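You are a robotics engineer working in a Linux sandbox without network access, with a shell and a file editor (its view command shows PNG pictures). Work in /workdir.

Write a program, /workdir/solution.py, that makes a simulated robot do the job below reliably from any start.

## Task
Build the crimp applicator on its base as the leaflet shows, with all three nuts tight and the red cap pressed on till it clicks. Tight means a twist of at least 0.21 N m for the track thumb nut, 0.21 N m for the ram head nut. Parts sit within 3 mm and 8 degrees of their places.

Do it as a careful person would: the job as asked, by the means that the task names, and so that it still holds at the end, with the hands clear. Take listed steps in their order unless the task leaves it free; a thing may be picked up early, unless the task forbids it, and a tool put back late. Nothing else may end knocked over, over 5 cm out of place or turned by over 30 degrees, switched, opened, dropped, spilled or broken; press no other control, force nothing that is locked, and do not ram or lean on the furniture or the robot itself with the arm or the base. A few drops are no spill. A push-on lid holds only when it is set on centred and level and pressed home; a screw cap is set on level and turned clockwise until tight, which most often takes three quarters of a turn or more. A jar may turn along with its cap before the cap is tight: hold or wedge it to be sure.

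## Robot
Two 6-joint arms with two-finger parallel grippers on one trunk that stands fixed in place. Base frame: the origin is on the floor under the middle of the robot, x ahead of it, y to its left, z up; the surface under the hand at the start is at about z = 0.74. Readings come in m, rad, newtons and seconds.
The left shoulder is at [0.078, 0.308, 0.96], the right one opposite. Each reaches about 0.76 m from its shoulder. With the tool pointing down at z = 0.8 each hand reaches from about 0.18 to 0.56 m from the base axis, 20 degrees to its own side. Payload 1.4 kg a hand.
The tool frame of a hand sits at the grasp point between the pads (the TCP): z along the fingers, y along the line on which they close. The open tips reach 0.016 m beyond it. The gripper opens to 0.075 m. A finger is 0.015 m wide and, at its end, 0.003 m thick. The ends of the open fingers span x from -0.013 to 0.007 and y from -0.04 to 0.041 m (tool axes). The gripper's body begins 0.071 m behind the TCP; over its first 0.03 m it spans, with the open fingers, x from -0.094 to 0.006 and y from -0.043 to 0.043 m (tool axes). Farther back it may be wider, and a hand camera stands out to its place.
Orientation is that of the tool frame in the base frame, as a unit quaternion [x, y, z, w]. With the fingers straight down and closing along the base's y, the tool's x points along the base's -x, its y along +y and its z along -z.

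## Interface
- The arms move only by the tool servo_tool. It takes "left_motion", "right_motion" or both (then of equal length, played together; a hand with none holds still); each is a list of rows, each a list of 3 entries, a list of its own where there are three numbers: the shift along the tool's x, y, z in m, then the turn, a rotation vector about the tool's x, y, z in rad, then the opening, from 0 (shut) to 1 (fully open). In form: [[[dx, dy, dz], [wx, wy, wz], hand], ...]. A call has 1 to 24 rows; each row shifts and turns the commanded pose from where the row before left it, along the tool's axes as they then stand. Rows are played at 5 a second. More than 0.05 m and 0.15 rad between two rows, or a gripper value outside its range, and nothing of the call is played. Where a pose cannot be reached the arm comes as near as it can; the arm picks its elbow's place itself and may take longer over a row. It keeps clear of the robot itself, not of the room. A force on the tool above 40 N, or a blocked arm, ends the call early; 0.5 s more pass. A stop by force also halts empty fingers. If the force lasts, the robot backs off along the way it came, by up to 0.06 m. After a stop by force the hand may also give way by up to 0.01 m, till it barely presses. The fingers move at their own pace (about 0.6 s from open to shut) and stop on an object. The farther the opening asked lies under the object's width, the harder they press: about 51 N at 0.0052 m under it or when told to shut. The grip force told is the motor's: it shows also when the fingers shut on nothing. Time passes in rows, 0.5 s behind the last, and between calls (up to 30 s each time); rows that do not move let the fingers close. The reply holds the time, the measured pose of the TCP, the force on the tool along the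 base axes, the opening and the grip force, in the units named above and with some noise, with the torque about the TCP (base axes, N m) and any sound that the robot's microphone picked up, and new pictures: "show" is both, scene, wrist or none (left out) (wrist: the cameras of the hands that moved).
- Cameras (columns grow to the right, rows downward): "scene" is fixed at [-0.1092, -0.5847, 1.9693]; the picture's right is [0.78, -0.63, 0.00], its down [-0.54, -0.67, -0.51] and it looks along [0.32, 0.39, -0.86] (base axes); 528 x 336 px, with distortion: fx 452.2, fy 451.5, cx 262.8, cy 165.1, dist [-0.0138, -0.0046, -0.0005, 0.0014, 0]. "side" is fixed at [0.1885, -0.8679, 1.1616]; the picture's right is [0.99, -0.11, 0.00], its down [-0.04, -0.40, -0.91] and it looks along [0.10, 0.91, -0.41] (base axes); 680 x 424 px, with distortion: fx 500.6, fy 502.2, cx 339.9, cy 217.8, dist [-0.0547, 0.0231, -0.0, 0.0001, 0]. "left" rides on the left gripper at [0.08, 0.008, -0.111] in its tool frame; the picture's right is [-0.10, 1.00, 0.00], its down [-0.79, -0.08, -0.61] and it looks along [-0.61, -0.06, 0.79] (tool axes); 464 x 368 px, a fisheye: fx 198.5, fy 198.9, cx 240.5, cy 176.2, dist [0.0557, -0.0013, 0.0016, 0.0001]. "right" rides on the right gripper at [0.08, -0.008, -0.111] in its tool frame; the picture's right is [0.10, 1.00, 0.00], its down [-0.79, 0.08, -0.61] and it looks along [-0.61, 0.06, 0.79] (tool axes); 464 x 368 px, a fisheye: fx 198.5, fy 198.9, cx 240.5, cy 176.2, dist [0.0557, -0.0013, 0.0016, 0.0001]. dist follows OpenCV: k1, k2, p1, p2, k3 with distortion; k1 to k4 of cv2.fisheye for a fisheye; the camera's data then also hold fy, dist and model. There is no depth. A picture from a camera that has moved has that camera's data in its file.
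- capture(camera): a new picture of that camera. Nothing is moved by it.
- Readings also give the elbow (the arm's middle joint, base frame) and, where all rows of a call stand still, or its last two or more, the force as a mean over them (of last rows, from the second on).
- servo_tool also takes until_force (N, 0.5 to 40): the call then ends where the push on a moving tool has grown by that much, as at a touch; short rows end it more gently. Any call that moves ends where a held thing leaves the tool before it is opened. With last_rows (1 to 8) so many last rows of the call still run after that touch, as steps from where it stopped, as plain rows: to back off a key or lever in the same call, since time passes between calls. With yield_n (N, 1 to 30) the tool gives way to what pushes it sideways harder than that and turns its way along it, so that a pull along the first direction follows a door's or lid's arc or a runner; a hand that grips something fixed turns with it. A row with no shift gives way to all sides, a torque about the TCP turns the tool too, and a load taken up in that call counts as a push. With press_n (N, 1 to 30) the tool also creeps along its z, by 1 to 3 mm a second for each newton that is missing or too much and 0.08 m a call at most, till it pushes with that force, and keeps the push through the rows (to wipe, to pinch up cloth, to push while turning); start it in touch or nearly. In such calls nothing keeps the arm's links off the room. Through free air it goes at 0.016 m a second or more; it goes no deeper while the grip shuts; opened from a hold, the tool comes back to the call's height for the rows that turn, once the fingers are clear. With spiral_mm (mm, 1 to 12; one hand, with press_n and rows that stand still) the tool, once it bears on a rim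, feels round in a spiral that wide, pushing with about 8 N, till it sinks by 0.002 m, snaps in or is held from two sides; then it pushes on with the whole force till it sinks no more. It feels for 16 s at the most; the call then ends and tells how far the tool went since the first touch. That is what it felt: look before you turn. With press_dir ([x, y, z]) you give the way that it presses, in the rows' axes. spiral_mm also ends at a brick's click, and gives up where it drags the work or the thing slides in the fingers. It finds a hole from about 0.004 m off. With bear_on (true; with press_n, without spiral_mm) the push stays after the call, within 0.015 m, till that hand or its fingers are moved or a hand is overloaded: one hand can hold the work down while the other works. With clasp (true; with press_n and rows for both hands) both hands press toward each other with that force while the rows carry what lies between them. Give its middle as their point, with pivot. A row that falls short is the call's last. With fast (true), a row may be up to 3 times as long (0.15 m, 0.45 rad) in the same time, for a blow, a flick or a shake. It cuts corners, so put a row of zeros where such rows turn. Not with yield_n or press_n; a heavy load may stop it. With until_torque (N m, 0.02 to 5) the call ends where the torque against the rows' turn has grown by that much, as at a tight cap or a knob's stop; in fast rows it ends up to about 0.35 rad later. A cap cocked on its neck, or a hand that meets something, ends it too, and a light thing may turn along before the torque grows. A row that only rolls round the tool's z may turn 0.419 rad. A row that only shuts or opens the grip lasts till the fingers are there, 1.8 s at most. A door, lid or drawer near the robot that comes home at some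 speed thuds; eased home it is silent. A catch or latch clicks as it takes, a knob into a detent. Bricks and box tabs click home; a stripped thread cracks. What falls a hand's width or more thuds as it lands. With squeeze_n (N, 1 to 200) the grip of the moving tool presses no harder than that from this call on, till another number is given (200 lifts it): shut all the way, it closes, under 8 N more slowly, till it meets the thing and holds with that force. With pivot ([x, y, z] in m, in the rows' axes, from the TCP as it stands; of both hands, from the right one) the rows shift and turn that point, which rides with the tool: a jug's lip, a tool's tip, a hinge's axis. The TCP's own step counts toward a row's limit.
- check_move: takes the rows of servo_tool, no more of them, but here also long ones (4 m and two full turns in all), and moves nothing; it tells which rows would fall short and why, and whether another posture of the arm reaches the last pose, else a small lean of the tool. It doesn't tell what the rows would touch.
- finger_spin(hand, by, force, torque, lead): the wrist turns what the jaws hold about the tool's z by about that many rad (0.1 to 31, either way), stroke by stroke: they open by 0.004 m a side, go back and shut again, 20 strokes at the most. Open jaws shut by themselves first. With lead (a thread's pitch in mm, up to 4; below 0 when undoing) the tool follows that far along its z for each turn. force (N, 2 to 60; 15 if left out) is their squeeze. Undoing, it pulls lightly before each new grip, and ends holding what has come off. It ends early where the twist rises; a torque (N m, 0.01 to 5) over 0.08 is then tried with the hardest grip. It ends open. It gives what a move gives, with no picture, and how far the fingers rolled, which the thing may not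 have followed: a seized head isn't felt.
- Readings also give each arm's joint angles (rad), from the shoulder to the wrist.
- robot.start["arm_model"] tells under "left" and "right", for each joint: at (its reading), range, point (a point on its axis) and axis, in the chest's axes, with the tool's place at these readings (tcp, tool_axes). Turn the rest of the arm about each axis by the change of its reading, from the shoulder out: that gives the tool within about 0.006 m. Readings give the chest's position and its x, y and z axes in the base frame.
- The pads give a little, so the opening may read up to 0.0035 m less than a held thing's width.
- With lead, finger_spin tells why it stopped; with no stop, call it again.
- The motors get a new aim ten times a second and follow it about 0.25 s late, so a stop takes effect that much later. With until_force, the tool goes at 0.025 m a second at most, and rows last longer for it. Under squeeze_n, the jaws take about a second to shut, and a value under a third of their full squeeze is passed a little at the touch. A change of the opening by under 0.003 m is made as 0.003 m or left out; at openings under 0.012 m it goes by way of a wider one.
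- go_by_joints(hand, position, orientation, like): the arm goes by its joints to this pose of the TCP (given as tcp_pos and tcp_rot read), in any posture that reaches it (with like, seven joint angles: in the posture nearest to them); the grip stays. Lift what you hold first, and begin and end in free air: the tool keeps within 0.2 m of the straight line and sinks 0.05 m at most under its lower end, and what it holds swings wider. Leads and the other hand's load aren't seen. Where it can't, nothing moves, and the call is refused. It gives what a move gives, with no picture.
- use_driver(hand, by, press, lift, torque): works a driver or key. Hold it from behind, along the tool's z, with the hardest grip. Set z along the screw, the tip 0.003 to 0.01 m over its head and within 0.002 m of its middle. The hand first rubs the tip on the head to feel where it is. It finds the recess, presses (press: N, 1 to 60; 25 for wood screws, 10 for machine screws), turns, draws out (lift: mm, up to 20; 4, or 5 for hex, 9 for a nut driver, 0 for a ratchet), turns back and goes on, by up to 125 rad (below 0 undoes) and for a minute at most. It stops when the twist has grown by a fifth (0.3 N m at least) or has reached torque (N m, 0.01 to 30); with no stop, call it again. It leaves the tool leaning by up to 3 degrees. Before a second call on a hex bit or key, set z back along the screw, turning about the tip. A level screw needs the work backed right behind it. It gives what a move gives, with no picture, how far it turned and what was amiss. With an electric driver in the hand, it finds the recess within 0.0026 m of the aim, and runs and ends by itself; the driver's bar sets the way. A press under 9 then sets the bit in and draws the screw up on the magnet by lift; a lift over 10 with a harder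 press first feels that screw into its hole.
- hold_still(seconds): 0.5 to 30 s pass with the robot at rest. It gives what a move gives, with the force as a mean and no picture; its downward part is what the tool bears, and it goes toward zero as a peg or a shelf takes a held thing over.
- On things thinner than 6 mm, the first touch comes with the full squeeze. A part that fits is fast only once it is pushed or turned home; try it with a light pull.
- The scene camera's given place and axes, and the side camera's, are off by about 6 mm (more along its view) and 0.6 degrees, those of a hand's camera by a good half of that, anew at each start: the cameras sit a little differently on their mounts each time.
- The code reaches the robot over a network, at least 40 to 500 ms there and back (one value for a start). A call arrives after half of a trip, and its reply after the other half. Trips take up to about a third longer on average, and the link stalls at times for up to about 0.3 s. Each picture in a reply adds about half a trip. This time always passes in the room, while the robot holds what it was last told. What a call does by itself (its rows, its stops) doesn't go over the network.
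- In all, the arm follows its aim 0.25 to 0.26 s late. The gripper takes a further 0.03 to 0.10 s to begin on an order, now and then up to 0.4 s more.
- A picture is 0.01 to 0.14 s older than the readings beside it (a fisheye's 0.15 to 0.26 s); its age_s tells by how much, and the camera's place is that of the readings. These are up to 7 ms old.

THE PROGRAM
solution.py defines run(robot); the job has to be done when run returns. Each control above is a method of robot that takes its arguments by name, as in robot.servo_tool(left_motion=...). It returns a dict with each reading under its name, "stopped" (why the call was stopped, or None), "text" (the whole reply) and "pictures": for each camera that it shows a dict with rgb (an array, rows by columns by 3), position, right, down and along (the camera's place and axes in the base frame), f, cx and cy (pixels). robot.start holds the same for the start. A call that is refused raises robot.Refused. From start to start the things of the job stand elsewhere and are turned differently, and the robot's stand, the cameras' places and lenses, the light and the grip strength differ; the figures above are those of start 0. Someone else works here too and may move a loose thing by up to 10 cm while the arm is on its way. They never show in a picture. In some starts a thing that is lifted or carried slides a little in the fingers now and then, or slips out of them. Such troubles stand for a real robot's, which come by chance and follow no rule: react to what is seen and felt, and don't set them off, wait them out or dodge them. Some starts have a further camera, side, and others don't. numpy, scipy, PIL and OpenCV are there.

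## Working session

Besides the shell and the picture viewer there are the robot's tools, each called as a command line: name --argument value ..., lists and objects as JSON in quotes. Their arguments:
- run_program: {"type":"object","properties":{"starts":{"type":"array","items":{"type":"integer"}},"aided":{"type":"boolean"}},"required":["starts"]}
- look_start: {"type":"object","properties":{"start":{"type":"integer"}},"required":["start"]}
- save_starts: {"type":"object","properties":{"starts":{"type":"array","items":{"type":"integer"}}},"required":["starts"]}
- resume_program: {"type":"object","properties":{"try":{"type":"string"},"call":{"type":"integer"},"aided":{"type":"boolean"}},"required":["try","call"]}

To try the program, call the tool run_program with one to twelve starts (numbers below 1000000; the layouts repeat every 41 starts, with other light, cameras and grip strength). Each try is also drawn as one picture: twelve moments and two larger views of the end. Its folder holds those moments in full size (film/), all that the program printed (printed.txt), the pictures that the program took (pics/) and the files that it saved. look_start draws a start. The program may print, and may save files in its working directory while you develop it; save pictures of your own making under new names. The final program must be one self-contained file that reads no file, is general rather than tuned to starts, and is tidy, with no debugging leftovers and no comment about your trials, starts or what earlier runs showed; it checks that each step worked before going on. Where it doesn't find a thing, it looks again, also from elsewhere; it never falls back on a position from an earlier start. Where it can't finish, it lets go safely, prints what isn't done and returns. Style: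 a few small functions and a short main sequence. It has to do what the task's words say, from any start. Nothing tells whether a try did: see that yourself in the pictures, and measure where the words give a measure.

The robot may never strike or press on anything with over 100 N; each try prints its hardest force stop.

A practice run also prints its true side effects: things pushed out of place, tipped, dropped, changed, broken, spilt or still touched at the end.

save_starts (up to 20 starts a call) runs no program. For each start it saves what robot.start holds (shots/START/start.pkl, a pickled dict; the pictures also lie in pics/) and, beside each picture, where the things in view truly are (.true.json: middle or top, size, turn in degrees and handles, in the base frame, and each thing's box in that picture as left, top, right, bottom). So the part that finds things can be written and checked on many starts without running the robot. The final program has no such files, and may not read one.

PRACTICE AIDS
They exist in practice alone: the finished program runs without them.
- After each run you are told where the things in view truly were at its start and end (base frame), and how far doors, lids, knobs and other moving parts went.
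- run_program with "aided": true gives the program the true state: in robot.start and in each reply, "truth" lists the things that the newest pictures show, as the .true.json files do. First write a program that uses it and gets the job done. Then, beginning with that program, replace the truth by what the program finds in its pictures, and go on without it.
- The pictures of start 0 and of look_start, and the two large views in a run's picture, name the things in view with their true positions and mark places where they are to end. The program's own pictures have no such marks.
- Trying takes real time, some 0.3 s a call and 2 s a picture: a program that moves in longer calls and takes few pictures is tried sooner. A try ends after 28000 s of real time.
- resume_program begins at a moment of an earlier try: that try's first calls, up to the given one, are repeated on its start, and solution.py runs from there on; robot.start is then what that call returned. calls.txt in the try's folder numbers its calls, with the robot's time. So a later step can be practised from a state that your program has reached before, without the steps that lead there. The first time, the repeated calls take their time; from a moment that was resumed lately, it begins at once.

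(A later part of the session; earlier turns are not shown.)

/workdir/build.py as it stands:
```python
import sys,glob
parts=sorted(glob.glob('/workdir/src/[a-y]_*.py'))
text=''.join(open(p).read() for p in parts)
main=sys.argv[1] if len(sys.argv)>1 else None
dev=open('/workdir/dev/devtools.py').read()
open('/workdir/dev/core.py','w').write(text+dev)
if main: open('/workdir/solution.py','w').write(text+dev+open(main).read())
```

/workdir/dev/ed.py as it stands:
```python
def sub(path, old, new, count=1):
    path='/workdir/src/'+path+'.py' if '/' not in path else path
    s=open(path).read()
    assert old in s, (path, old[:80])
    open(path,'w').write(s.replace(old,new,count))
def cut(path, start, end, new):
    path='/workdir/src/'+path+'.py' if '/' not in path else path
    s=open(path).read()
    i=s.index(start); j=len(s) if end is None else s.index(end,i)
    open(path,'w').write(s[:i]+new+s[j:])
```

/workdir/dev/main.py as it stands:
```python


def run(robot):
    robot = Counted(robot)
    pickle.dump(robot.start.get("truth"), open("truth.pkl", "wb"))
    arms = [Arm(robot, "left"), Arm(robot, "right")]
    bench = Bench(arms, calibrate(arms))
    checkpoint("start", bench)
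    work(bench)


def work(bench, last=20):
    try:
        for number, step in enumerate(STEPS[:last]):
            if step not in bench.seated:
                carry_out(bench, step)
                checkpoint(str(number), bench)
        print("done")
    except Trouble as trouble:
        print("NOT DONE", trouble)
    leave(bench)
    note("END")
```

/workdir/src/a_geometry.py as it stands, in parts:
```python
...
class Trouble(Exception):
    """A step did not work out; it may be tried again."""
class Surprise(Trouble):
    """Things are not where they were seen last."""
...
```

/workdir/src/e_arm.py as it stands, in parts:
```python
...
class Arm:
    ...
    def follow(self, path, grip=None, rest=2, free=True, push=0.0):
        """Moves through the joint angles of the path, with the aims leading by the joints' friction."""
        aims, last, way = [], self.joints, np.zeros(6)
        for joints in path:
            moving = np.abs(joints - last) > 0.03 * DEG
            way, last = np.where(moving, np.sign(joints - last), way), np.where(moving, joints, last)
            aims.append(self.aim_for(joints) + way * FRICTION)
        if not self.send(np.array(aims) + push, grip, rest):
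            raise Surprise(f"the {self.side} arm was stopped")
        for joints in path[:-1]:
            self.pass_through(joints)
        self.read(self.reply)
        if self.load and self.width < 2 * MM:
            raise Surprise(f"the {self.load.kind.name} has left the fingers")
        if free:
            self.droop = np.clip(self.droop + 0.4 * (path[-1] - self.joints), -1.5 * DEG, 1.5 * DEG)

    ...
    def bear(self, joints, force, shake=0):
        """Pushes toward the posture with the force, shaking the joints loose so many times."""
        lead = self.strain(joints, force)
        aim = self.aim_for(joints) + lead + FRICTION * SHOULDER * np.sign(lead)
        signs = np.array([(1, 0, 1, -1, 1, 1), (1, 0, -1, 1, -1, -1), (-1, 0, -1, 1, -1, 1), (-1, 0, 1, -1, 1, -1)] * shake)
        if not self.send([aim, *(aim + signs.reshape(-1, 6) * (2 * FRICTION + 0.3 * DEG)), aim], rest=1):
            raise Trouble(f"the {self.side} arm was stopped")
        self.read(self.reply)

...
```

View /workdir/runs/060_start209/film.png

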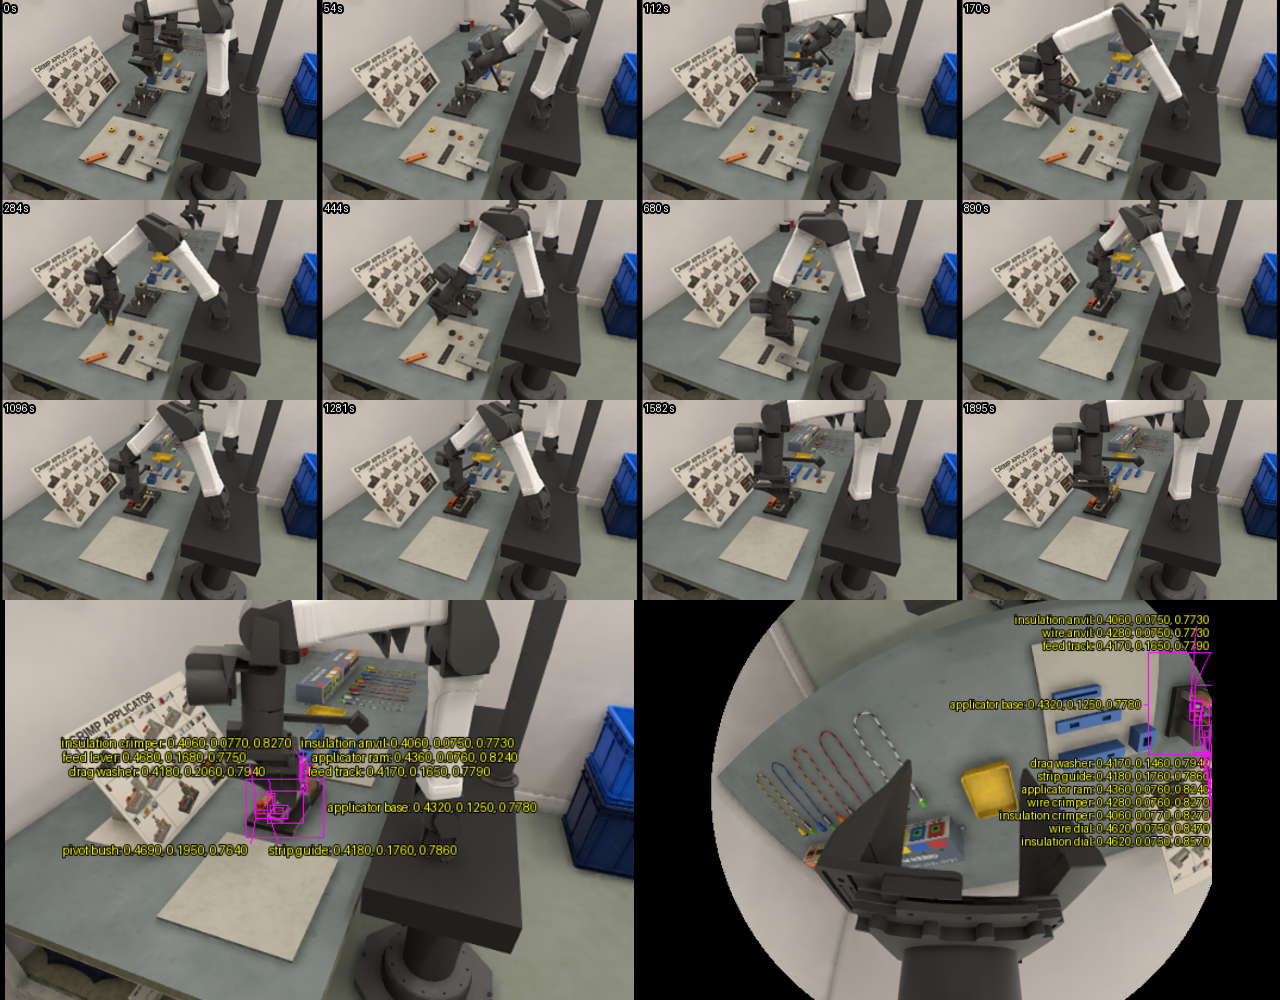

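```bash
cd /workdir/dev && cat > e29.py <<'EOF'
from ed import *
sub('e_arm', '''            raise Surprise(f"the {self.side} arm was stopped")''', '''            raise Surprise(self.stop or f"the {self.side} arm fell short")''')
sub('e_arm', '''            raise Trouble(f"the {self.side} arm was stopped")''', '''            raise Trouble(self.stop or f"the {self.side} arm fell short")''')
EOF
python e29.py; cd .. && python build.py dev/main.py && cat dev/devtools.py | head -70; cat dev/lt.py; df -h /workdir | tail -1; du -sh runs
```

```text
import pickle, time, os, sys
np.set_printoptions(precision=2, suppress=True, linewidth=220)
T0 = time.time()
NOTE_FILE, LIMIT = [None], [4200]


def note(*words, **kw):
    if NOTE_FILE[0] is None:
        NOTE_FILE[0] = open("log.txt", "w") if "runs" in os.getcwd() else sys.stdout
    print("%4d" % (time.time() - T0), *words, file=NOTE_FILE[0], flush=True, **kw)


def save(name, rgb):
    cv2.imwrite(name, np.ascontiguousarray(np.clip(rgb, 0, 255).astype(np.uint8)[..., ::-1]))


def tiles(ims, c):
    ims = list(ims)
    while len(ims) % c:
        ims.append(ims[0] * 0)
    return np.vstack([np.hstack(ims[i:i + c]) for i in range(0, len(ims), c)])


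def closeup(view, centre, half, things=(), n=400, gamma=0.75, others=()):
    d = unit(np.asarray(centre) - view.eye)
    u = unit(np.cross(d, UP if abs(d[2]) < 0.98 else (1, 0, 0))); v = np.cross(d, u)
    g = np.linspace(-half, half, n)
    m = view.project(centre + g[None, :, None] * u + g[:, None, None] * v).astype(np.float32)
    im = cv2.remap(view.image, m, None, cv2.INTER_CUBIC)
    im = (255 * (np.clip(im, 0, 255) / 255) ** gamma).astype(np.uint8)
    for k, (shape, at) in enumerate(things):
        P = carry(at, view.visible(shape, at, [t for j, t in enumerate(things) if j != k] + list(others))[0]) - view.eye
        P = P[P @ d > 0.01]
        P = P / (P @ d)[:, None] * norm(centre - view.eye)
        for q in (np.c_[P @ u, P @ v] + half) / (2 * half) * (n - 1):
            if np.abs(q).max() < 2000:
                cv2.circle(im, (int(q[0] * 16), int(q[1] * 16)), 13, ((0, 255, 0), (255, 0, 255), (0, 255, 255))[k % 3], -1, cv2.LINE_AA, 4)
    return im


class Counted:
    def __init__(self, robot, first=0):
        self.robot, self.calls, self.start, self.Refused, self.pics = robot, first, robot.start, robot.Refused, None

    def __getattr__(self, name):
        if name.startswith("__"):
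        def call(**kw):
            self.calls += 1
            if time.time() - T0 > LIMIT[0] or os.path.exists("/workdir/STOP"):
                raise SystemExit("time limit")
            return getattr(self.robot, name)(**kw)
        return call


def checkpoint(name, bench):
    robot = bench.arms[0].robot
    state = dict(calls=robot.calls, pics=getattr(robot, "pics", None) or {s: robot.start["pictures"][s] for s in ("left", "right")}, arms=[{k: v for k, v in a.__dict__.items() if k not in ("robot", "reply", "load", "sight")} for a in bench.arms],
                 base=bench.base, first_base=bench.first_base, boards=bench.boards, loose=[(p.kind.name, p.at, p.merit) for p in bench.loose],
                 seated=[STEPS.index(s) for s in bench.seated], stale=bench.stale)
    if state["pics"]["left"]["rgb"].size > 10:
        state["pics"] = {s: dict(p, rgb=np.zeros_like(p["rgb"])[:1, :1], shape=p["rgb"].shape) for s, p in state["pics"].items()}
    pickle.dump(state, open(f"cp_{name}.pkl", "wb"))
    note("CHECKPOINT", name, robot.calls)


def restore(robot, path):
    state = pickle.load(open(path, "rb")) if isinstance(path, str) else path
import sys,subprocess,re
# only the steps that were not plain sailing
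for l in subprocess.run(['python','/workdir/dev/ls.py',sys.argv[1]],capture_output=True,text=True).stdout.split('\n'):
    l=re.sub(r' (h\.\d*|E\d+|B0\.\d+|~)(?= |$)','',l)
    l=re.sub(r'( p(?= |$))+',lambda m:' p%d'%(len(m[0])//2),l)
    n=sum(map(int,re.findall(r' p(\d+)',l)))
    if '!!' in l or '=====' in l or 'END' in l or n>8 or 'TOUCH' in l or 'RAKE' in l or l.count(' s0')>1 or re.match(r'\d+ \d+\.[1-9]',l) or l.count(' L')>3 or l.count('DOWN')>1: print(l)
/dev/vda        252G   15G   67G  18% /
13G	runs
```

run_program --starts '[210,211,212,213,214,215,216,217,218,219]' --aided false

```text
start 210: the program ran to its end; ended at 2384 s after 979 calls; force stops 0; side effects: none; picture: runs/061_start210/film.png
truly, at the start (base frame, m): applicator base middle [0.485, 0.02, 0.778], turned -90.0 degrees; track spacer middle [0.291, 0.277, 0.752], turned 177.0 degrees; drag washer middle [0.412, 0.24, 0.752], turned -87.0 degrees; track spacer middle [0.481, 0.174, 0.756], turned -116.0 degrees; drag washer middle [0.296, 0.215, 0.75], turned 35.0 degrees; feed track middle [0.34, 0.355, 0.753], turned -90.0 degrees; strip guide middle [0.41, 0.355, 0.752], turned -90.0 degrees; pivot bush middle [0.625, 0.127, 0.746], turned 76.0 degrees; feed lever middle [0.47, 0.356, 0.753], turned -90.0 degrees; applicator ram middle [0.486, -0.175, 0.8], turned -90.0 degrees; wire anvil middle [0.487, -0.228, 0.761], turned 49.0 degrees; wire crimper middle [0.527, -0.265, 0.779], turned -90.0 degrees; insulation anvil middle [0.44, -0.387, 0.761], turned -87.0 degrees; insulation crimper middle [0.527, -0.335, 0.779], turned -90.0 degrees; wire dial middle [0.358, -0.174, 0.753], turned -145.0 degrees; insulation dial middle [0.427, -0.229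, 0.753], turned -159.0 degrees
truly, at the end (base frame, m): applicator base middle [0.485, 0.02, 0.778], turned -90.0 degrees; track spacer middle [0.47, 0.04, 0.766], turned 9.0 degrees; drag washer middle [0.47, 0.1, 0.794], turned -120.0 degrees; track spacer middle [0.47, 0.1, 0.766], turned -115.0 degrees; drag washer middle [0.469, 0.04, 0.794], turned 91.0 degrees; feed track middle [0.469, 0.06, 0.779], turned -90.0 degrees; strip guide middle [0.47, 0.07, 0.786], turned 90.0 degrees; pivot bush middle [0.521, 0.089, 0.764], turned 59.0 degrees; feed lever middle [0.52, 0.063, 0.775], turned -90.0 degrees; applicator ram middle [0.49, -0.03, 0.824], turned -90.0 degrees; wire anvil middle [0.482, -0.03, 0.773], turned 90.0 degrees; wire crimper middle [0.481, -0.03, 0.827], turned -89.0 degrees; insulation anvil middle [0.46, -0.03, 0.773], turned 90.0 degrees; insulation crimper middle [0.46, -0.03, 0.826], turned -89.0 degrees; wire dial middle [0.516, -0.03, 0.847], turned 130.0 degrees; insulation dial middle [0.516, -0.03, 0.857], turned -95.0 degrees
insulation anvil: the insulation anvil is not where it was
insulation anvil: the insulation anvil is not where it was
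track spacer: the track spacer is not under the hand
drag washer: the drag washer is not where it was
head nut: the head nut is not where it was
done

start 211: the program ran to its end; ended at 2061 s after 807 calls; force stops 0; side effects: none; picture: runs/061_start211/film.png
truly, at the start (base frame, m): applicator base middle [0.485, 0.12, 0.778], turned -90.0 degrees; track spacer middle [0.279, 0.367, 0.75], turned 87.0 degrees; drag washer middle [0.394, 0.358, 0.752], turned -89.0 degrees; track spacer middle [0.497, 0.294, 0.756], turned -83.0 degrees; drag washer middle [0.395, 0.298, 0.752], turned -89.0 degrees; feed track middle [0.337, 0.452, 0.753], turned -89.0 degrees; strip guide middle [0.407, 0.454, 0.752], turned -89.0 degrees; pivot bush middle [0.619, 0.211, 0.746], turned -93.0 degrees; feed lever middle [0.497, 0.527, 0.753], turned -151.0 degrees; applicator ram middle [0.486, -0.075, 0.8], turned -90.0 degrees; wire anvil middle [0.402, -0.086, 0.761], turned 18.0 degrees; wire crimper middle [0.527, -0.165, 0.779], turned -90.0 degrees; insulation anvil middle [0.306, -0.266, 0.761], turned 5.0 degrees; insulation crimper middle [0.527, -0.235, 0.779], turned -90.0 degrees; wire dial middle [0.399, -0.028, 0.753], turned 146.0 degrees; insulation dial middle [0.413, -0.134, 0.753], turned 28.0 degrees
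truly, at the end (base frame, m): applicator base middle [0.485, 0.12, 0.778], turned -90.0 degrees; drag washer middle [0.47, 0.14, 0.794], turned -43.0 degrees; track spacer middle [0.47, 0.2, 0.766], turned 32.0 degrees; drag washer middle [0.47, 0.2, 0.794], turned -120.0 degrees; feed track middle [0.469, 0.16, 0.779], turned -90.0 degrees; strip guide middle [0.47, 0.17, 0.786], turned 90.0 degrees; pivot bush middle [0.52, 0.19, 0.764], turned -76.0 degrees; feed lever middle [0.521, 0.164, 0.775], turned -90.0 degrees; applicator ram middle [0.49, 0.071, 0.824], turned -91.0 degrees; wire anvil middle [0.482, 0.07, 0.773], turned 90.0 degrees; wire crimper middle [0.481, 0.071, 0.827], turned -91.0 degrees; insulation anvil middle [0.46, 0.07, 0.773], turned -90.0 degrees; insulation crimper middle [0.459, 0.072, 0.827], turned -91.0 degrees; wire dial middle [0.516, 0.07, 0.847], turned 97.0 degrees; insulation dial middle [0.517, 0.07, 0.857], turned 42.0 degrees; finger guard middle [0.437, 0.071, 0.793], turned -90.0 degrees
drag washer: the drag washer is not where it was
done

start 212: the program ran to its end; ended at 1903 s after 830 calls; force stops 0; side effects: none; picture: runs/061_start212/film.png
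truly, at the start (base frame, m): applicator base middle [0.535, -0.03, 0.778], turned -90.0 degrees; track spacer middle [0.385, 0.21, 0.756], turned -90.0 degrees; drag washer middle [0.5, 0.286, 0.752], turned 61.0 degrees; track spacer middle [0.385, 0.15, 0.756], turned -90.0 degrees; drag washer middle [0.348, 0.119, 0.749], turned 108.0 degrees; feed track middle [0.39, 0.305, 0.753], turned -90.0 degrees; strip guide middle [0.46, 0.305, 0.752], turned -90.0 degrees; pivot bush middle [0.638, 0.059, 0.746], turned 3.0 degrees; feed lever middle [0.52, 0.387, 0.752], turned 138.0 degrees; applicator ram middle [0.536, -0.225, 0.8], turned -90.0 degrees; wire anvil middle [0.332, -0.2, 0.749], turned -29.0 degrees; wire crimper middle [0.577, -0.315, 0.779], turned -90.0 degrees; insulation anvil middle [0.368, -0.426, 0.761], turned -171.0 degrees; insulation crimper middle [0.577, -0.385, 0.779], turned -90.0 degrees; wire dial middle [0.437, -0.3, 0.753], turned 4.0 degrees; insulation dial middle [0.339, -0.285, 0.75], turned 178.0 degrees
truly, at the end (base frame, m): applicator base middle [0.535, -0.03, 0.778], turned -90.0 degrees; track spacer middle [0.52, -0.01, 0.766], turned -31.0 degrees; drag washer middle [0.52, 0.05, 0.794], turned 6.0 degrees; track spacer middle [0.52, 0.05, 0.766], turned 91.0 degrees; drag washer middle [0.52, -0.01, 0.794], turned -70.0 degrees; feed track middle [0.52, 0.01, 0.779], turned -90.0 degrees; strip guide middle [0.52, 0.021, 0.786], turned -90.0 degrees; pivot bush middle [0.571, 0.04, 0.764], turned -9.0 degrees; feed lever middle [0.571, 0.013, 0.775], turned -90.0 degrees; applicator ram middle [0.54, -0.079, 0.824], turned -91.0 degrees; wire anvil middle [0.532, -0.08, 0.773], turned 90.0 degrees; wire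 crimper middle [0.531, -0.079, 0.827], turned -91.0 degrees; insulation anvil middle [0.51, -0.08, 0.773], turned -90.0 degrees; insulation crimper middle [0.509, -0.079, 0.826], turned -90.0 degrees; wire dial middle [0.566, -0.08, 0.847], turned 57.0 degrees; insulation dial middle [0.566, -0.08, 0.857], turned 72.0 degrees
done

start 213: the program ran to its end; ended at 1785 s after 835 calls; force stops 0; side effects: none; picture: runs/061_start213/film.png
truly, at the start (base frame, m): applicator base middle [0.485, -0.03, 0.778], turned -90.0 degrees; track spacer middle [0.324, 0.203, 0.756], turned -47.0 degrees; drag washer middle [0.395, 0.21, 0.752], turned -90.0 degrees; track spacer middle [0.479, 0.285, 0.756], turned -126.0 degrees; drag washer middle [0.394, 0.166, 0.752], turned 72.0 degrees; feed track middle [0.34, 0.305, 0.753], turned -90.0 degrees; strip guide middle [0.41, 0.305, 0.752], turned -90.0 degrees; pivot bush middle [0.527, 0.21, 0.754], turned -90.0 degrees; feed lever middle [0.579, 0.271, 0.751], turned 52.0 degrees; applicator ram middle [0.421, -0.223, 0.761], turned 146.0 degrees; wire anvil middle [0.423, -0.296, 0.761], turned 12.0 degrees; wire crimper middle [0.527, -0.315, 0.779], turned -90.0 degrees; insulation anvil middle [0.496, -0.36, 0.761], turned -62.0 degrees; insulation crimper middle [0.527, -0.385, 0.779], turned -90.0 degrees; wire dial middle [0.298, -0.274, 0.753], turned -117.0 degrees; insulation dial middle [0.366, -0.285, 0.753], turned 177.0 degrees
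truly, at the end (base frame, m): applicator base middle [0.485, -0.03, 0.778], turned -90.0 degrees; track spacer middle [0.47, -0.01, 0.766], turned -171.0 degrees; drag washer middle [0.47, 0.05, 0.794], turned -9.0 degrees; track spacer middle [0.47, 0.05, 0.766], turned -145.0 degrees; drag washer middle [0.47, -0.009, 0.794], turned -134.0 degrees; feed track middle [0.469, 0.01, 0.779], turned -90.0 degrees; strip guide middle [0.469, 0.021, 0.786], turned 90.0 degrees; pivot bush middle [0.521, 0.04, 0.764], turned -128.0 degrees; feed lever middle [0.521, 0.013, 0.775], turned -90.0 degrees; applicator ram middle [0.49, -0.08, 0.824], turned -90.0 degrees; wire anvil middle [0.482, -0.08, 0.773], turned -90.0 degrees; wire crimper middle [0.481, -0.079, 0.827], turned -90.0 degrees; insulation anvil middle [0.46, -0.08, 0.773], turned 90.0 degrees; insulation crimper middle [0.459, -0.079, 0.827], turned -90.0 degrees; wire dial middle [0.517, -0.079, 0.847], turned 126.0 degrees; insulation dial middle [0.516, -0.08, 0.857], turned 90.0 degrees
done

start 214: the program ran to its end; ended at 1982 s after 910 calls; force stops 0; side effects: none; picture: runs/061_start214/film.png
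truly, at the start (base frame, m): applicator base middle [0.585, -0.03, 0.778], turned -90.0 degrees; track spacer middle [0.418, 0.208, 0.756], turned -42.0 degrees; drag washer middle [0.495, 0.21, 0.752], turned -90.0 degrees; track spacer middle [0.496, 0.122, 0.756], turned 75.0 degrees; drag washer middle [0.394, 0.169, 0.749], turned -161.0 degrees; feed track middle [0.413, 0.281, 0.753], turned -156.0 degrees; strip guide middle [0.51, 0.305, 0.752], turned -90.0 degrees; pivot bush middle [0.627, 0.21, 0.754], turned -90.0 degrees; feed lever middle [0.39, 0.378, 0.749], turned -88.0 degrees; applicator ram middle [0.586, -0.225, 0.8], turned -90.0 degrees; wire anvil middle [0.498, -0.195, 0.761], turned -145.0 degrees; wire crimper middle [0.627, -0.315, 0.779], turned -90.0 degrees; insulation anvil middle [0.53, -0.349, 0.761], turned 42.0 degrees; insulation crimper middle [0.627, -0.385, 0.779], turned -90.0 degrees; wire dial middle [0.498, -0.245, 0.753], turned 67.0 degrees; insulation dial middle [0.396, -0.258, 0.752], turned 134.0 degrees
truly, at the end (base frame, m): applicator base middle [0.585, -0.03, 0.778], turned -90.0 degrees; track spacer middle [0.57, -0.01, 0.766], turned 6.0 degrees; drag washer middle [0.57, 0.05, 0.794], turned -165.0 degrees; track spacer middle [0.57, 0.05, 0.766], turned 30.0 degrees; drag washer middle [0.57, -0.01, 0.794], turned 89.0 degrees; feed track middle [0.569, 0.009, 0.779], turned -90.0 degrees; strip guide middle [0.57, 0.02, 0.786], turned -90.0 degrees; pivot bush middle [0.621, 0.04, 0.764], turned -116.0 degrees; feed lever middle [0.621, 0.013, 0.775], turned -90.0 degrees; applicator ram middle [0.59, -0.079, 0.824], turned -92.0 degrees; wire anvil middle [0.582, -0.08, 0.773], turned -91.0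 degrees; wire crimper middle [0.582, -0.079, 0.827], turned -93.0 degrees; insulation anvil middle [0.56, -0.08, 0.773], turned -90.0 degrees; insulation crimper middle [0.56, -0.078, 0.827], turned -92.0 degrees; wire dial middle [0.616, -0.08, 0.847], turned 19.0 degrees; insulation dial middle [0.616, -0.079, 0.857], turned -151.0 degrees
insulation anvil: the right arm can't go straight there
feed track: the right arm can't reach there
feed track: the right arm can't reach there
done

start 215: the program ran to its end; ended at 2134 s after 1030 calls; force stops 0; side effects: none; picture: runs/061_start215/film.png
truly, at the start (base frame, m): applicator base middle [0.585, 0.07, 0.778], turned -90.0 degrees; track spacer middle [0.435, 0.31, 0.756], turned -90.0 degrees; drag washer middle [0.495, 0.31, 0.752], turned -90.0 degrees; track spacer middle [0.377, 0.442, 0.75], turned 96.0 degrees; drag washer middle [0.496, 0.216, 0.75], turned 10.0 degrees; feed track middle [0.421, 0.385, 0.753], turned -173.0 degrees; strip guide middle [0.51, 0.405, 0.752], turned -90.0 degrees; pivot bush middle [0.627, 0.31, 0.754], turned -90.0 degrees; feed lever middle [0.57, 0.406, 0.753], turned -90.0 degrees; applicator ram middle [0.586, -0.125, 0.8], turned -90.0 degrees; wire anvil middle [0.483, -0.135, 0.761], turned 150.0 degrees; wire crimper middle [0.627, -0.215, 0.779], turned -90.0 degrees; insulation anvil middle [0.381, -0.308, 0.753], turned -157.0 degrees; insulation crimper middle [0.627, -0.285, 0.779], turned -90.0 degrees; wire dial middle [0.412, -0.102, 0.753], turned 12.0 degrees; insulation dial middle [0.413, -0.191, 0.753], turned 101.0 degrees
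truly, at the end (base frame, m): applicator base middle [0.585, 0.07, 0.778], turned -90.0 degrees; track spacer middle [0.57, 0.151, 0.766], turned -56.0 degrees; drag washer middle [0.57, 0.151, 0.794], turned -135.0 degrees; track spacer middle [0.57, 0.09, 0.766], turned -178.0 degrees; drag washer middle [0.57, 0.09, 0.794], turned 69.0 degrees; feed track middle [0.569, 0.109, 0.779], turned -90.0 degrees; strip guide middle [0.57, 0.12, 0.786], turned 90.0 degrees; pivot bush middle [0.622, 0.14, 0.764], turned -125.0 degrees; feed lever middle [0.621, 0.113, 0.775], turned -90.0 degrees; applicator ram middle [0.59, 0.021, 0.824], turned -91.0 degrees; wire anvil middle [0.582, 0.02, 0.773], turned 91.0 degrees; wire crimper middle [0.582, 0.021, 0.827], turned -91.0 degrees; insulation anvil middle [0.56, 0.02, 0.773], turned -90.0 degrees; insulation crimper middle [0.56, 0.021, 0.827], turned -92.0 degrees; wire dial middle [0.616, 0.02, 0.847], turned -21.0 degrees; insulation dial middle [0.617, 0.02, 0.857], turned 39.0 degrees
track spacer: the track spacer is not where it was
wire crimper: stopped in row 7 (right hand): the held thing left the tool; the commanded pose is now the measured one
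guard: the right arm can't reach there
done

start 216: the program ran to its end; ended at 1706 s after 789 calls; force stops 0; side effects: none; picture: runs/061_start216/film.png
truly, at the start (base frame, m): applicator base middle [0.425, 0.031, 0.778], turned -92.0 degrees; track spacer middle [0.285, 0.26, 0.756], turned -90.0 degrees; drag washer middle [0.345, 0.26, 0.752], turned -90.0 degrees; track spacer middle [0.24, 0.236, 0.752], turned 97.0 degrees; drag washer middle [0.345, 0.2, 0.752], turned -90.0 degrees; feed track middle [0.29, 0.355, 0.753], turned -90.0 degrees; strip guide middle [0.36, 0.355, 0.752], turned -90.0 degrees; pivot bush middle [0.477, 0.26, 0.754], turned -90.0 degrees; feed lever middle [0.464, 0.315, 0.753], turned 176.0 degrees; applicator ram middle [0.409, -0.194, 0.765], turned -90.0 degrees; wire anvil middle [0.356, -0.242, 0.761], turned 53.0 degrees; wire crimper middle [0.477, -0.265, 0.779], turned -90.0 degrees; insulation anvil middle [0.253, -0.328, 0.761], turned -173.0 degrees; insulation crimper middle [0.477, -0.335, 0.779], turned -90.0 degrees; wire dial middle [0.315, -0.179, 0.753], turned -49.0 degrees; insulation dial middle [0.308, -0.271, 0.753], turned -79.0 degrees
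truly, at the end (base frame, m): applicator base middle [0.425, 0.031, 0.778], turned -92.0 degrees; track spacer middle [0.412, 0.111, 0.766], turned -13.0 degrees; drag washer middle [0.413, 0.111, 0.794], turned -41.0 degrees; track spacer middle [0.41, 0.052, 0.766], turned 134.0 degrees; drag washer middle [0.41, 0.051, 0.794], turned 137.0 degrees; feed track middle [0.411, 0.07, 0.779], turned -92.0 degrees; strip guide middle [0.411, 0.081, 0.786], turned 87.0 degrees; pivot bush middle [0.463, 0.1, 0.764], turned -103.0 degrees; feed lever middle [0.462, 0.072, 0.775], turned -92.0 degrees; applicator ram middle [0.427, -0.019, 0.824], turned -93.0 degrees; wire anvil middle [0.42, -0.019, 0.773], turned 88.0 degrees; wire crimper middle [0.419, -0.019, 0.827], turned -93.0 degrees; insulation anvil middle [0.397, -0.019, 0.773], turned -92.0 degrees; insulation crimper middle [0.397, -0.018, 0.827], turned -93.0 degrees; wire dial middle [0.454, -0.02, 0.847], turned -154.0 degrees; insulation dial middle [0.453, -0.021, 0.857], turned -17.0 degrees
head nut: the head nut is not under the hand
done

start 217: the program ran to its end; ended at 1559 s after 757 calls; force stops 0; side effects: none; picture: runs/061_start217/film.png
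truly, at the start (base frame, m): applicator base middle [0.485, 0.02, 0.778], turned -90.0 degrees; track spacer middle [0.356, 0.242, 0.756], turned -18.0 degrees; drag washer middle [0.405, 0.256, 0.752], turned 138.0 degrees; track spacer middle [0.476, 0.182, 0.756], turned -2.0 degrees; drag washer middle [0.422, 0.172, 0.752], turned -146.0 degrees; feed track middle [0.34, 0.355, 0.753], turned -90.0 degrees; strip guide middle [0.427, 0.339, 0.752], turned -179.0 degrees; pivot bush middle [0.527, 0.26, 0.754], turned -90.0 degrees; feed lever middle [0.482, 0.436, 0.752], turned -42.0 degrees; applicator ram middle [0.486, -0.175, 0.8], turned -90.0 degrees; wire anvil middle [0.314, -0.21, 0.761], turned 134.0 degrees; wire crimper middle [0.527, -0.265, 0.779], turned -90.0 degrees; insulation anvil middle [0.343, -0.378, 0.761], turned 5.0 degrees; insulation crimper middle [0.527, -0.335, 0.779], turned -90.0 degrees; wire dial middle [0.372, -0.153, 0.753], turned 116.0 degrees; insulation dial middle [0.425, -0.245, 0.753], turned 82.0 degrees
truly, at the end (base frame, m): applicator base middle [0.485, 0.02, 0.778], turned -90.0 degrees; track spacer middle [0.47, 0.101, 0.766], turned 64.0 degrees; drag washer middle [0.471, 0.1, 0.794], turned 95.0 degrees; track spacer middle [0.47, 0.04, 0.766], turned 161.0 degrees; drag washer middle [0.47, 0.04, 0.794], turned -133.0 degrees; feed track middle [0.47, 0.06, 0.779], turned -90.0 degrees; strip guide middle [0.47, 0.071, 0.786], turned 90.0 degrees; pivot bush middle [0.521, 0.091, 0.764], turned -116.0 degrees; feed lever middle [0.521, 0.063, 0.775], turned -90.0 degrees; applicator ram middle [0.489, -0.03, 0.824], turned -90.0 degrees; wire anvil middle [0.482, -0.03, 0.773], turned 90.0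 degrees; wire crimper middle [0.482, -0.029, 0.826], turned -90.0 degrees; insulation anvil middle [0.46, -0.03, 0.773], turned 90.0 degrees; insulation crimper middle [0.46, -0.029, 0.826], turned -90.0 degrees; wire dial middle [0.516, -0.029, 0.847], turned 156.0 degrees; insulation dial middle [0.516, -0.03, 0.857], turned 147.0 degrees
done

start 218: the program ran to its end; ended at 1550 s after 740 calls; force stops 0; side effects: none; picture: runs/061_start218/film.png
truly, at the start (base frame, m): applicator base middle [0.485, 0.12, 0.778], turned -90.0 degrees; track spacer middle [0.358, 0.345, 0.756], turned -59.0 degrees; drag washer middle [0.409, 0.378, 0.752], turned 87.0 degrees; track spacer middle [0.416, 0.304, 0.756], turned -48.0 degrees; drag washer middle [0.375, 0.263, 0.749], turned -12.0 degrees; feed track middle [0.3, 0.451, 0.753], turned 121.0 degrees; strip guide middle [0.41, 0.455, 0.752], turned -90.0 degrees; pivot bush middle [0.527, 0.36, 0.754], turned -90.0 degrees; feed lever middle [0.492, 0.424, 0.753], turned -134.0 degrees; applicator ram middle [0.435, -0.067, 0.761], turned 174.0 degrees; wire anvil middle [0.448, -0.119, 0.761], turned 132.0 degrees; wire crimper middle [0.527, -0.165, 0.779], turned -90.0 degrees; insulation anvil middle [0.357, -0.285, 0.761], turned -18.0 degrees; insulation crimper middle [0.527, -0.235, 0.779], turned -90.0 degrees; wire dial middle [0.302, -0.047, 0.753], turned -21.0 degrees; insulation dial middle [0.367, -0.13, 0.753], turned -88.0 degrees
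truly, at the end (base frame, m): applicator base middle [0.485, 0.12, 0.778], turned -90.0 degrees; track spacer middle [0.469, 0.2, 0.766], turned -33.0 degrees; drag washer middle [0.47, 0.201, 0.794], turned 38.0 degrees; track spacer middle [0.47, 0.14, 0.766], turned 122.0 degrees; drag washer middle [0.469, 0.14, 0.794], turned -28.0 degrees; feed track middle [0.471, 0.182, 0.779], turned 90.0 degrees; strip guide middle [0.47, 0.17, 0.786], turned 89.0 degrees; pivot bush middle [0.52, 0.191, 0.764], turned -119.0 degrees; feed lever middle [0.521, 0.163, 0.775], turned -90.0 degrees; applicator ram middle [0.49, 0.071, 0.824], turned -91.0 degrees; wire anvil middle [0.482, 0.071, 0.773], turned 90.0 degrees; wire crimper middle [0.481, 0.071, 0.827], turned -91.0 degrees; insulation anvil middle [0.46, 0.07, 0.773], turned 90.0 degrees; insulation crimper middle [0.459, 0.071, 0.827], turned -91.0 degrees; wire dial middle [0.516, 0.071, 0.847], turned 32.0 degrees; insulation dial middle [0.516, 0.071, 0.857], turned 88.0 degrees
done

start 219: the program ran to its end; ended at 1846 s after 853 calls; force stops 0; side effects: none; picture: runs/061_start219/film.png
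truly, at the start (base frame, m): applicator base middle [0.485, 0.02, 0.778], turned -90.0 degrees; track spacer middle [0.304, 0.264, 0.756], turned -154.0 degrees; drag washer middle [0.395, 0.26, 0.752], turned -90.0 degrees; track spacer middle [0.379, 0.181, 0.756], turned 143.0 degrees; drag washer middle [0.383, 0.224, 0.752], turned -169.0 degrees; feed track middle [0.34, 0.355, 0.753], turned -90.0 degrees; strip guide middle [0.41, 0.355, 0.752], turned -90.0 degrees; pivot bush middle [0.527, 0.26, 0.754], turned -90.0 degrees; feed lever middle [0.47, 0.356, 0.753], turned -90.0 degrees; applicator ram middle [0.486, -0.175, 0.8], turned -90.0 degrees; wire anvil middle [0.459, -0.138, 0.761], turned 174.0 degrees; wire crimper middle [0.527, -0.265, 0.779], turned -90.0 degrees; insulation anvil middle [0.281, -0.354, 0.753], turned -176.0 degrees; insulation crimper middle [0.527, -0.335, 0.779], turned -90.0 degrees; wire dial middle [0.294, -0.157, 0.751], turned -57.0 degrees; insulation dial middle [0.373, -0.222, 0.753], turned 47.0 degrees
truly, at the end (base frame, m): applicator base middle [0.485, 0.02, 0.778], turned -90.0 degrees; track spacer middle [0.469, 0.101, 0.766], turned -80.0 degrees; drag washer middle [0.469, 0.1, 0.794], turned -74.0 degrees; track spacer middle [0.47, 0.04, 0.766], turned -14.0 degrees; drag washer middle [0.469, 0.04, 0.794], turned -166.0 degrees; feed track middle [0.469, 0.06, 0.779], turned -90.0 degrees; strip guide middle [0.469, 0.071, 0.786], turned 90.0 degrees; pivot bush middle [0.52, 0.09, 0.764], turned -86.0 degrees; feed lever middle [0.521, 0.064, 0.775], turned -90.0 degrees; applicator ram middle [0.49, -0.03, 0.824], turned -89.0 degrees; wire anvil middle [0.482, -0.029, 0.773], turned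 -90.0 degrees; wire crimper middle [0.481, -0.03, 0.827], turned -89.0 degrees; insulation anvil middle [0.46, -0.03, 0.773], turned -90.0 degrees; insulation crimper middle [0.459, -0.03, 0.826], turned -89.0 degrees; wire dial middle [0.516, -0.029, 0.847], turned 94.0 degrees; insulation dial middle [0.516, -0.029, 0.857], turned 125.0 degrees
drag washer: the fingers missed their hold
drag washer: the drag washer is not where it was
done
```

```bash
cd /workdir && awk '/STEP 7 /,/STEP 8 /' runs/061_start218/log.txt | cut -c1-230 | head -60; grep -n "feed track" runs/061_start218/log.txt | head -8 | cut -c1-200; ls runs/061_start218 | tr '\n' ' '
```

```text
 497 STEP 7 feed track attempt 0
 505   choices 46 [(1.11, 0.3, 0.61, 'L', 0), (1.11, 0.3, 0.61, 'L', 0), (1.11, 0.3, 0.61, 'L', 0), (1.11, 0.3, 0.61, 'L', 0)]
 505   examined feed track 0.30 like 0.61 204 moved 1.5 True 
 506 plan feed track share 0.0 lean 0 0.9 [('left', 1, 1, 0.0, 0, [0.47, 0.17, 0.78], [0.0, 0.0, 1.0])]
 509   hover 0.28 like 0.50 105 [-0.05 -0.17 -0.57 -0.02  0.02  0.2 ]
 511    reach [ 0.18 -0.68 -1.34  0.28  0.12  0.01] [-1.   0.   3.7]
 512   shut [-0.2   1.34 -1.36 -0.17  0.03  0.1 ] width 41.5 of 42.0
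 513   slid? 0.24/0.51 0.26/0.52 [ 0.6   0.19  0.26  0.6  -0.66 -0.99]
 513   held 0.24 like 0.51 96 [ 0.67  0.2   0.09  0.3  -0.21 -0.76]
 515   lifted [-0.57 -2.3  32.29 -0.66 -0.27  0.2 ] [-0.8  0.3 -3.7] w 41.5
 518   base 0.41 169 [-0.41  2.39  0.98  0.01 -0.36  0.11]
 518   slid? 0.28/0.48 0.32/0.51 [-1.73  0.19  0.43 -0.03 -5.83  0.75]
 518   held 0.28 like 0.48 96 [ 0.26 -0.12 -0.58 -0.06  0.87  0.37]
 520   peck aim [ 0.11 -0.05 -0.01] got [-2.16  0.24 -0.2 ] h -14.8 F [ 0.  -0.2 -2.8]
 524   lower [-1.54 -0.39 -0.11] h -1.0 F [-0.4 -1.   2.4]
 526   base first 0.35 0.35 0.35
 526   base 0.35 420 [-0.04  2.15  0.16  0.4   0.09  0.08]
 526   seat 91 [-0.65  0.4  -0.82  1.47 -0.76  0.28] like 0.54 [0.38 0.22 0.25 0.22 0.16 0.15 0.12 0.07 0.1  0.13 0.1  0.11 0.04 0.16 0.15]
 526 CHECKPOINT 7 307
 526 STEP 8 strip guide attempt 0
18: 263 parts pivot bush 0.83 [43,241] t0 | wire anvil 0.86 [-38,-239] t0 | insulation anvil 0.73 [-131,-408] t9 | feed lever 1.05 [7,306] t0 | track spacer 1.04 [-128,227] t2 | track spacer 1.02 [-69
177: 497 STEP 7 feed track attempt 0
179: 505   examined feed track 0.30 like 0.61 204 moved 1.5 True 
180: 506 plan feed track share 0.0 lean 0 0.9 [('left', 1, 1, 0.0, 0, [0.47, 0.17, 0.78], [0.0, 0.0, 1.0])]
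calls.txt cp_0.pkl cp_1.pkl cp_10.pkl cp_11.pkl cp_12.pkl cp_13.pkl cp_14.pkl cp_15.pkl cp_16.pkl cp_17.pkl cp_18.pkl cp_19.pkl cp_2.pkl cp_3.pkl cp_4.pkl cp_5.pkl cp_6.pkl cp_7.pkl cp_8.pkl cp_9.pkl cp_start.pkl film film.png log.txt pics printed.txt sheet0.png sheet1.png sheet2.png sheet3.png sheet4.png sheet5.png solution.py truth.pkl views.pkl 
```

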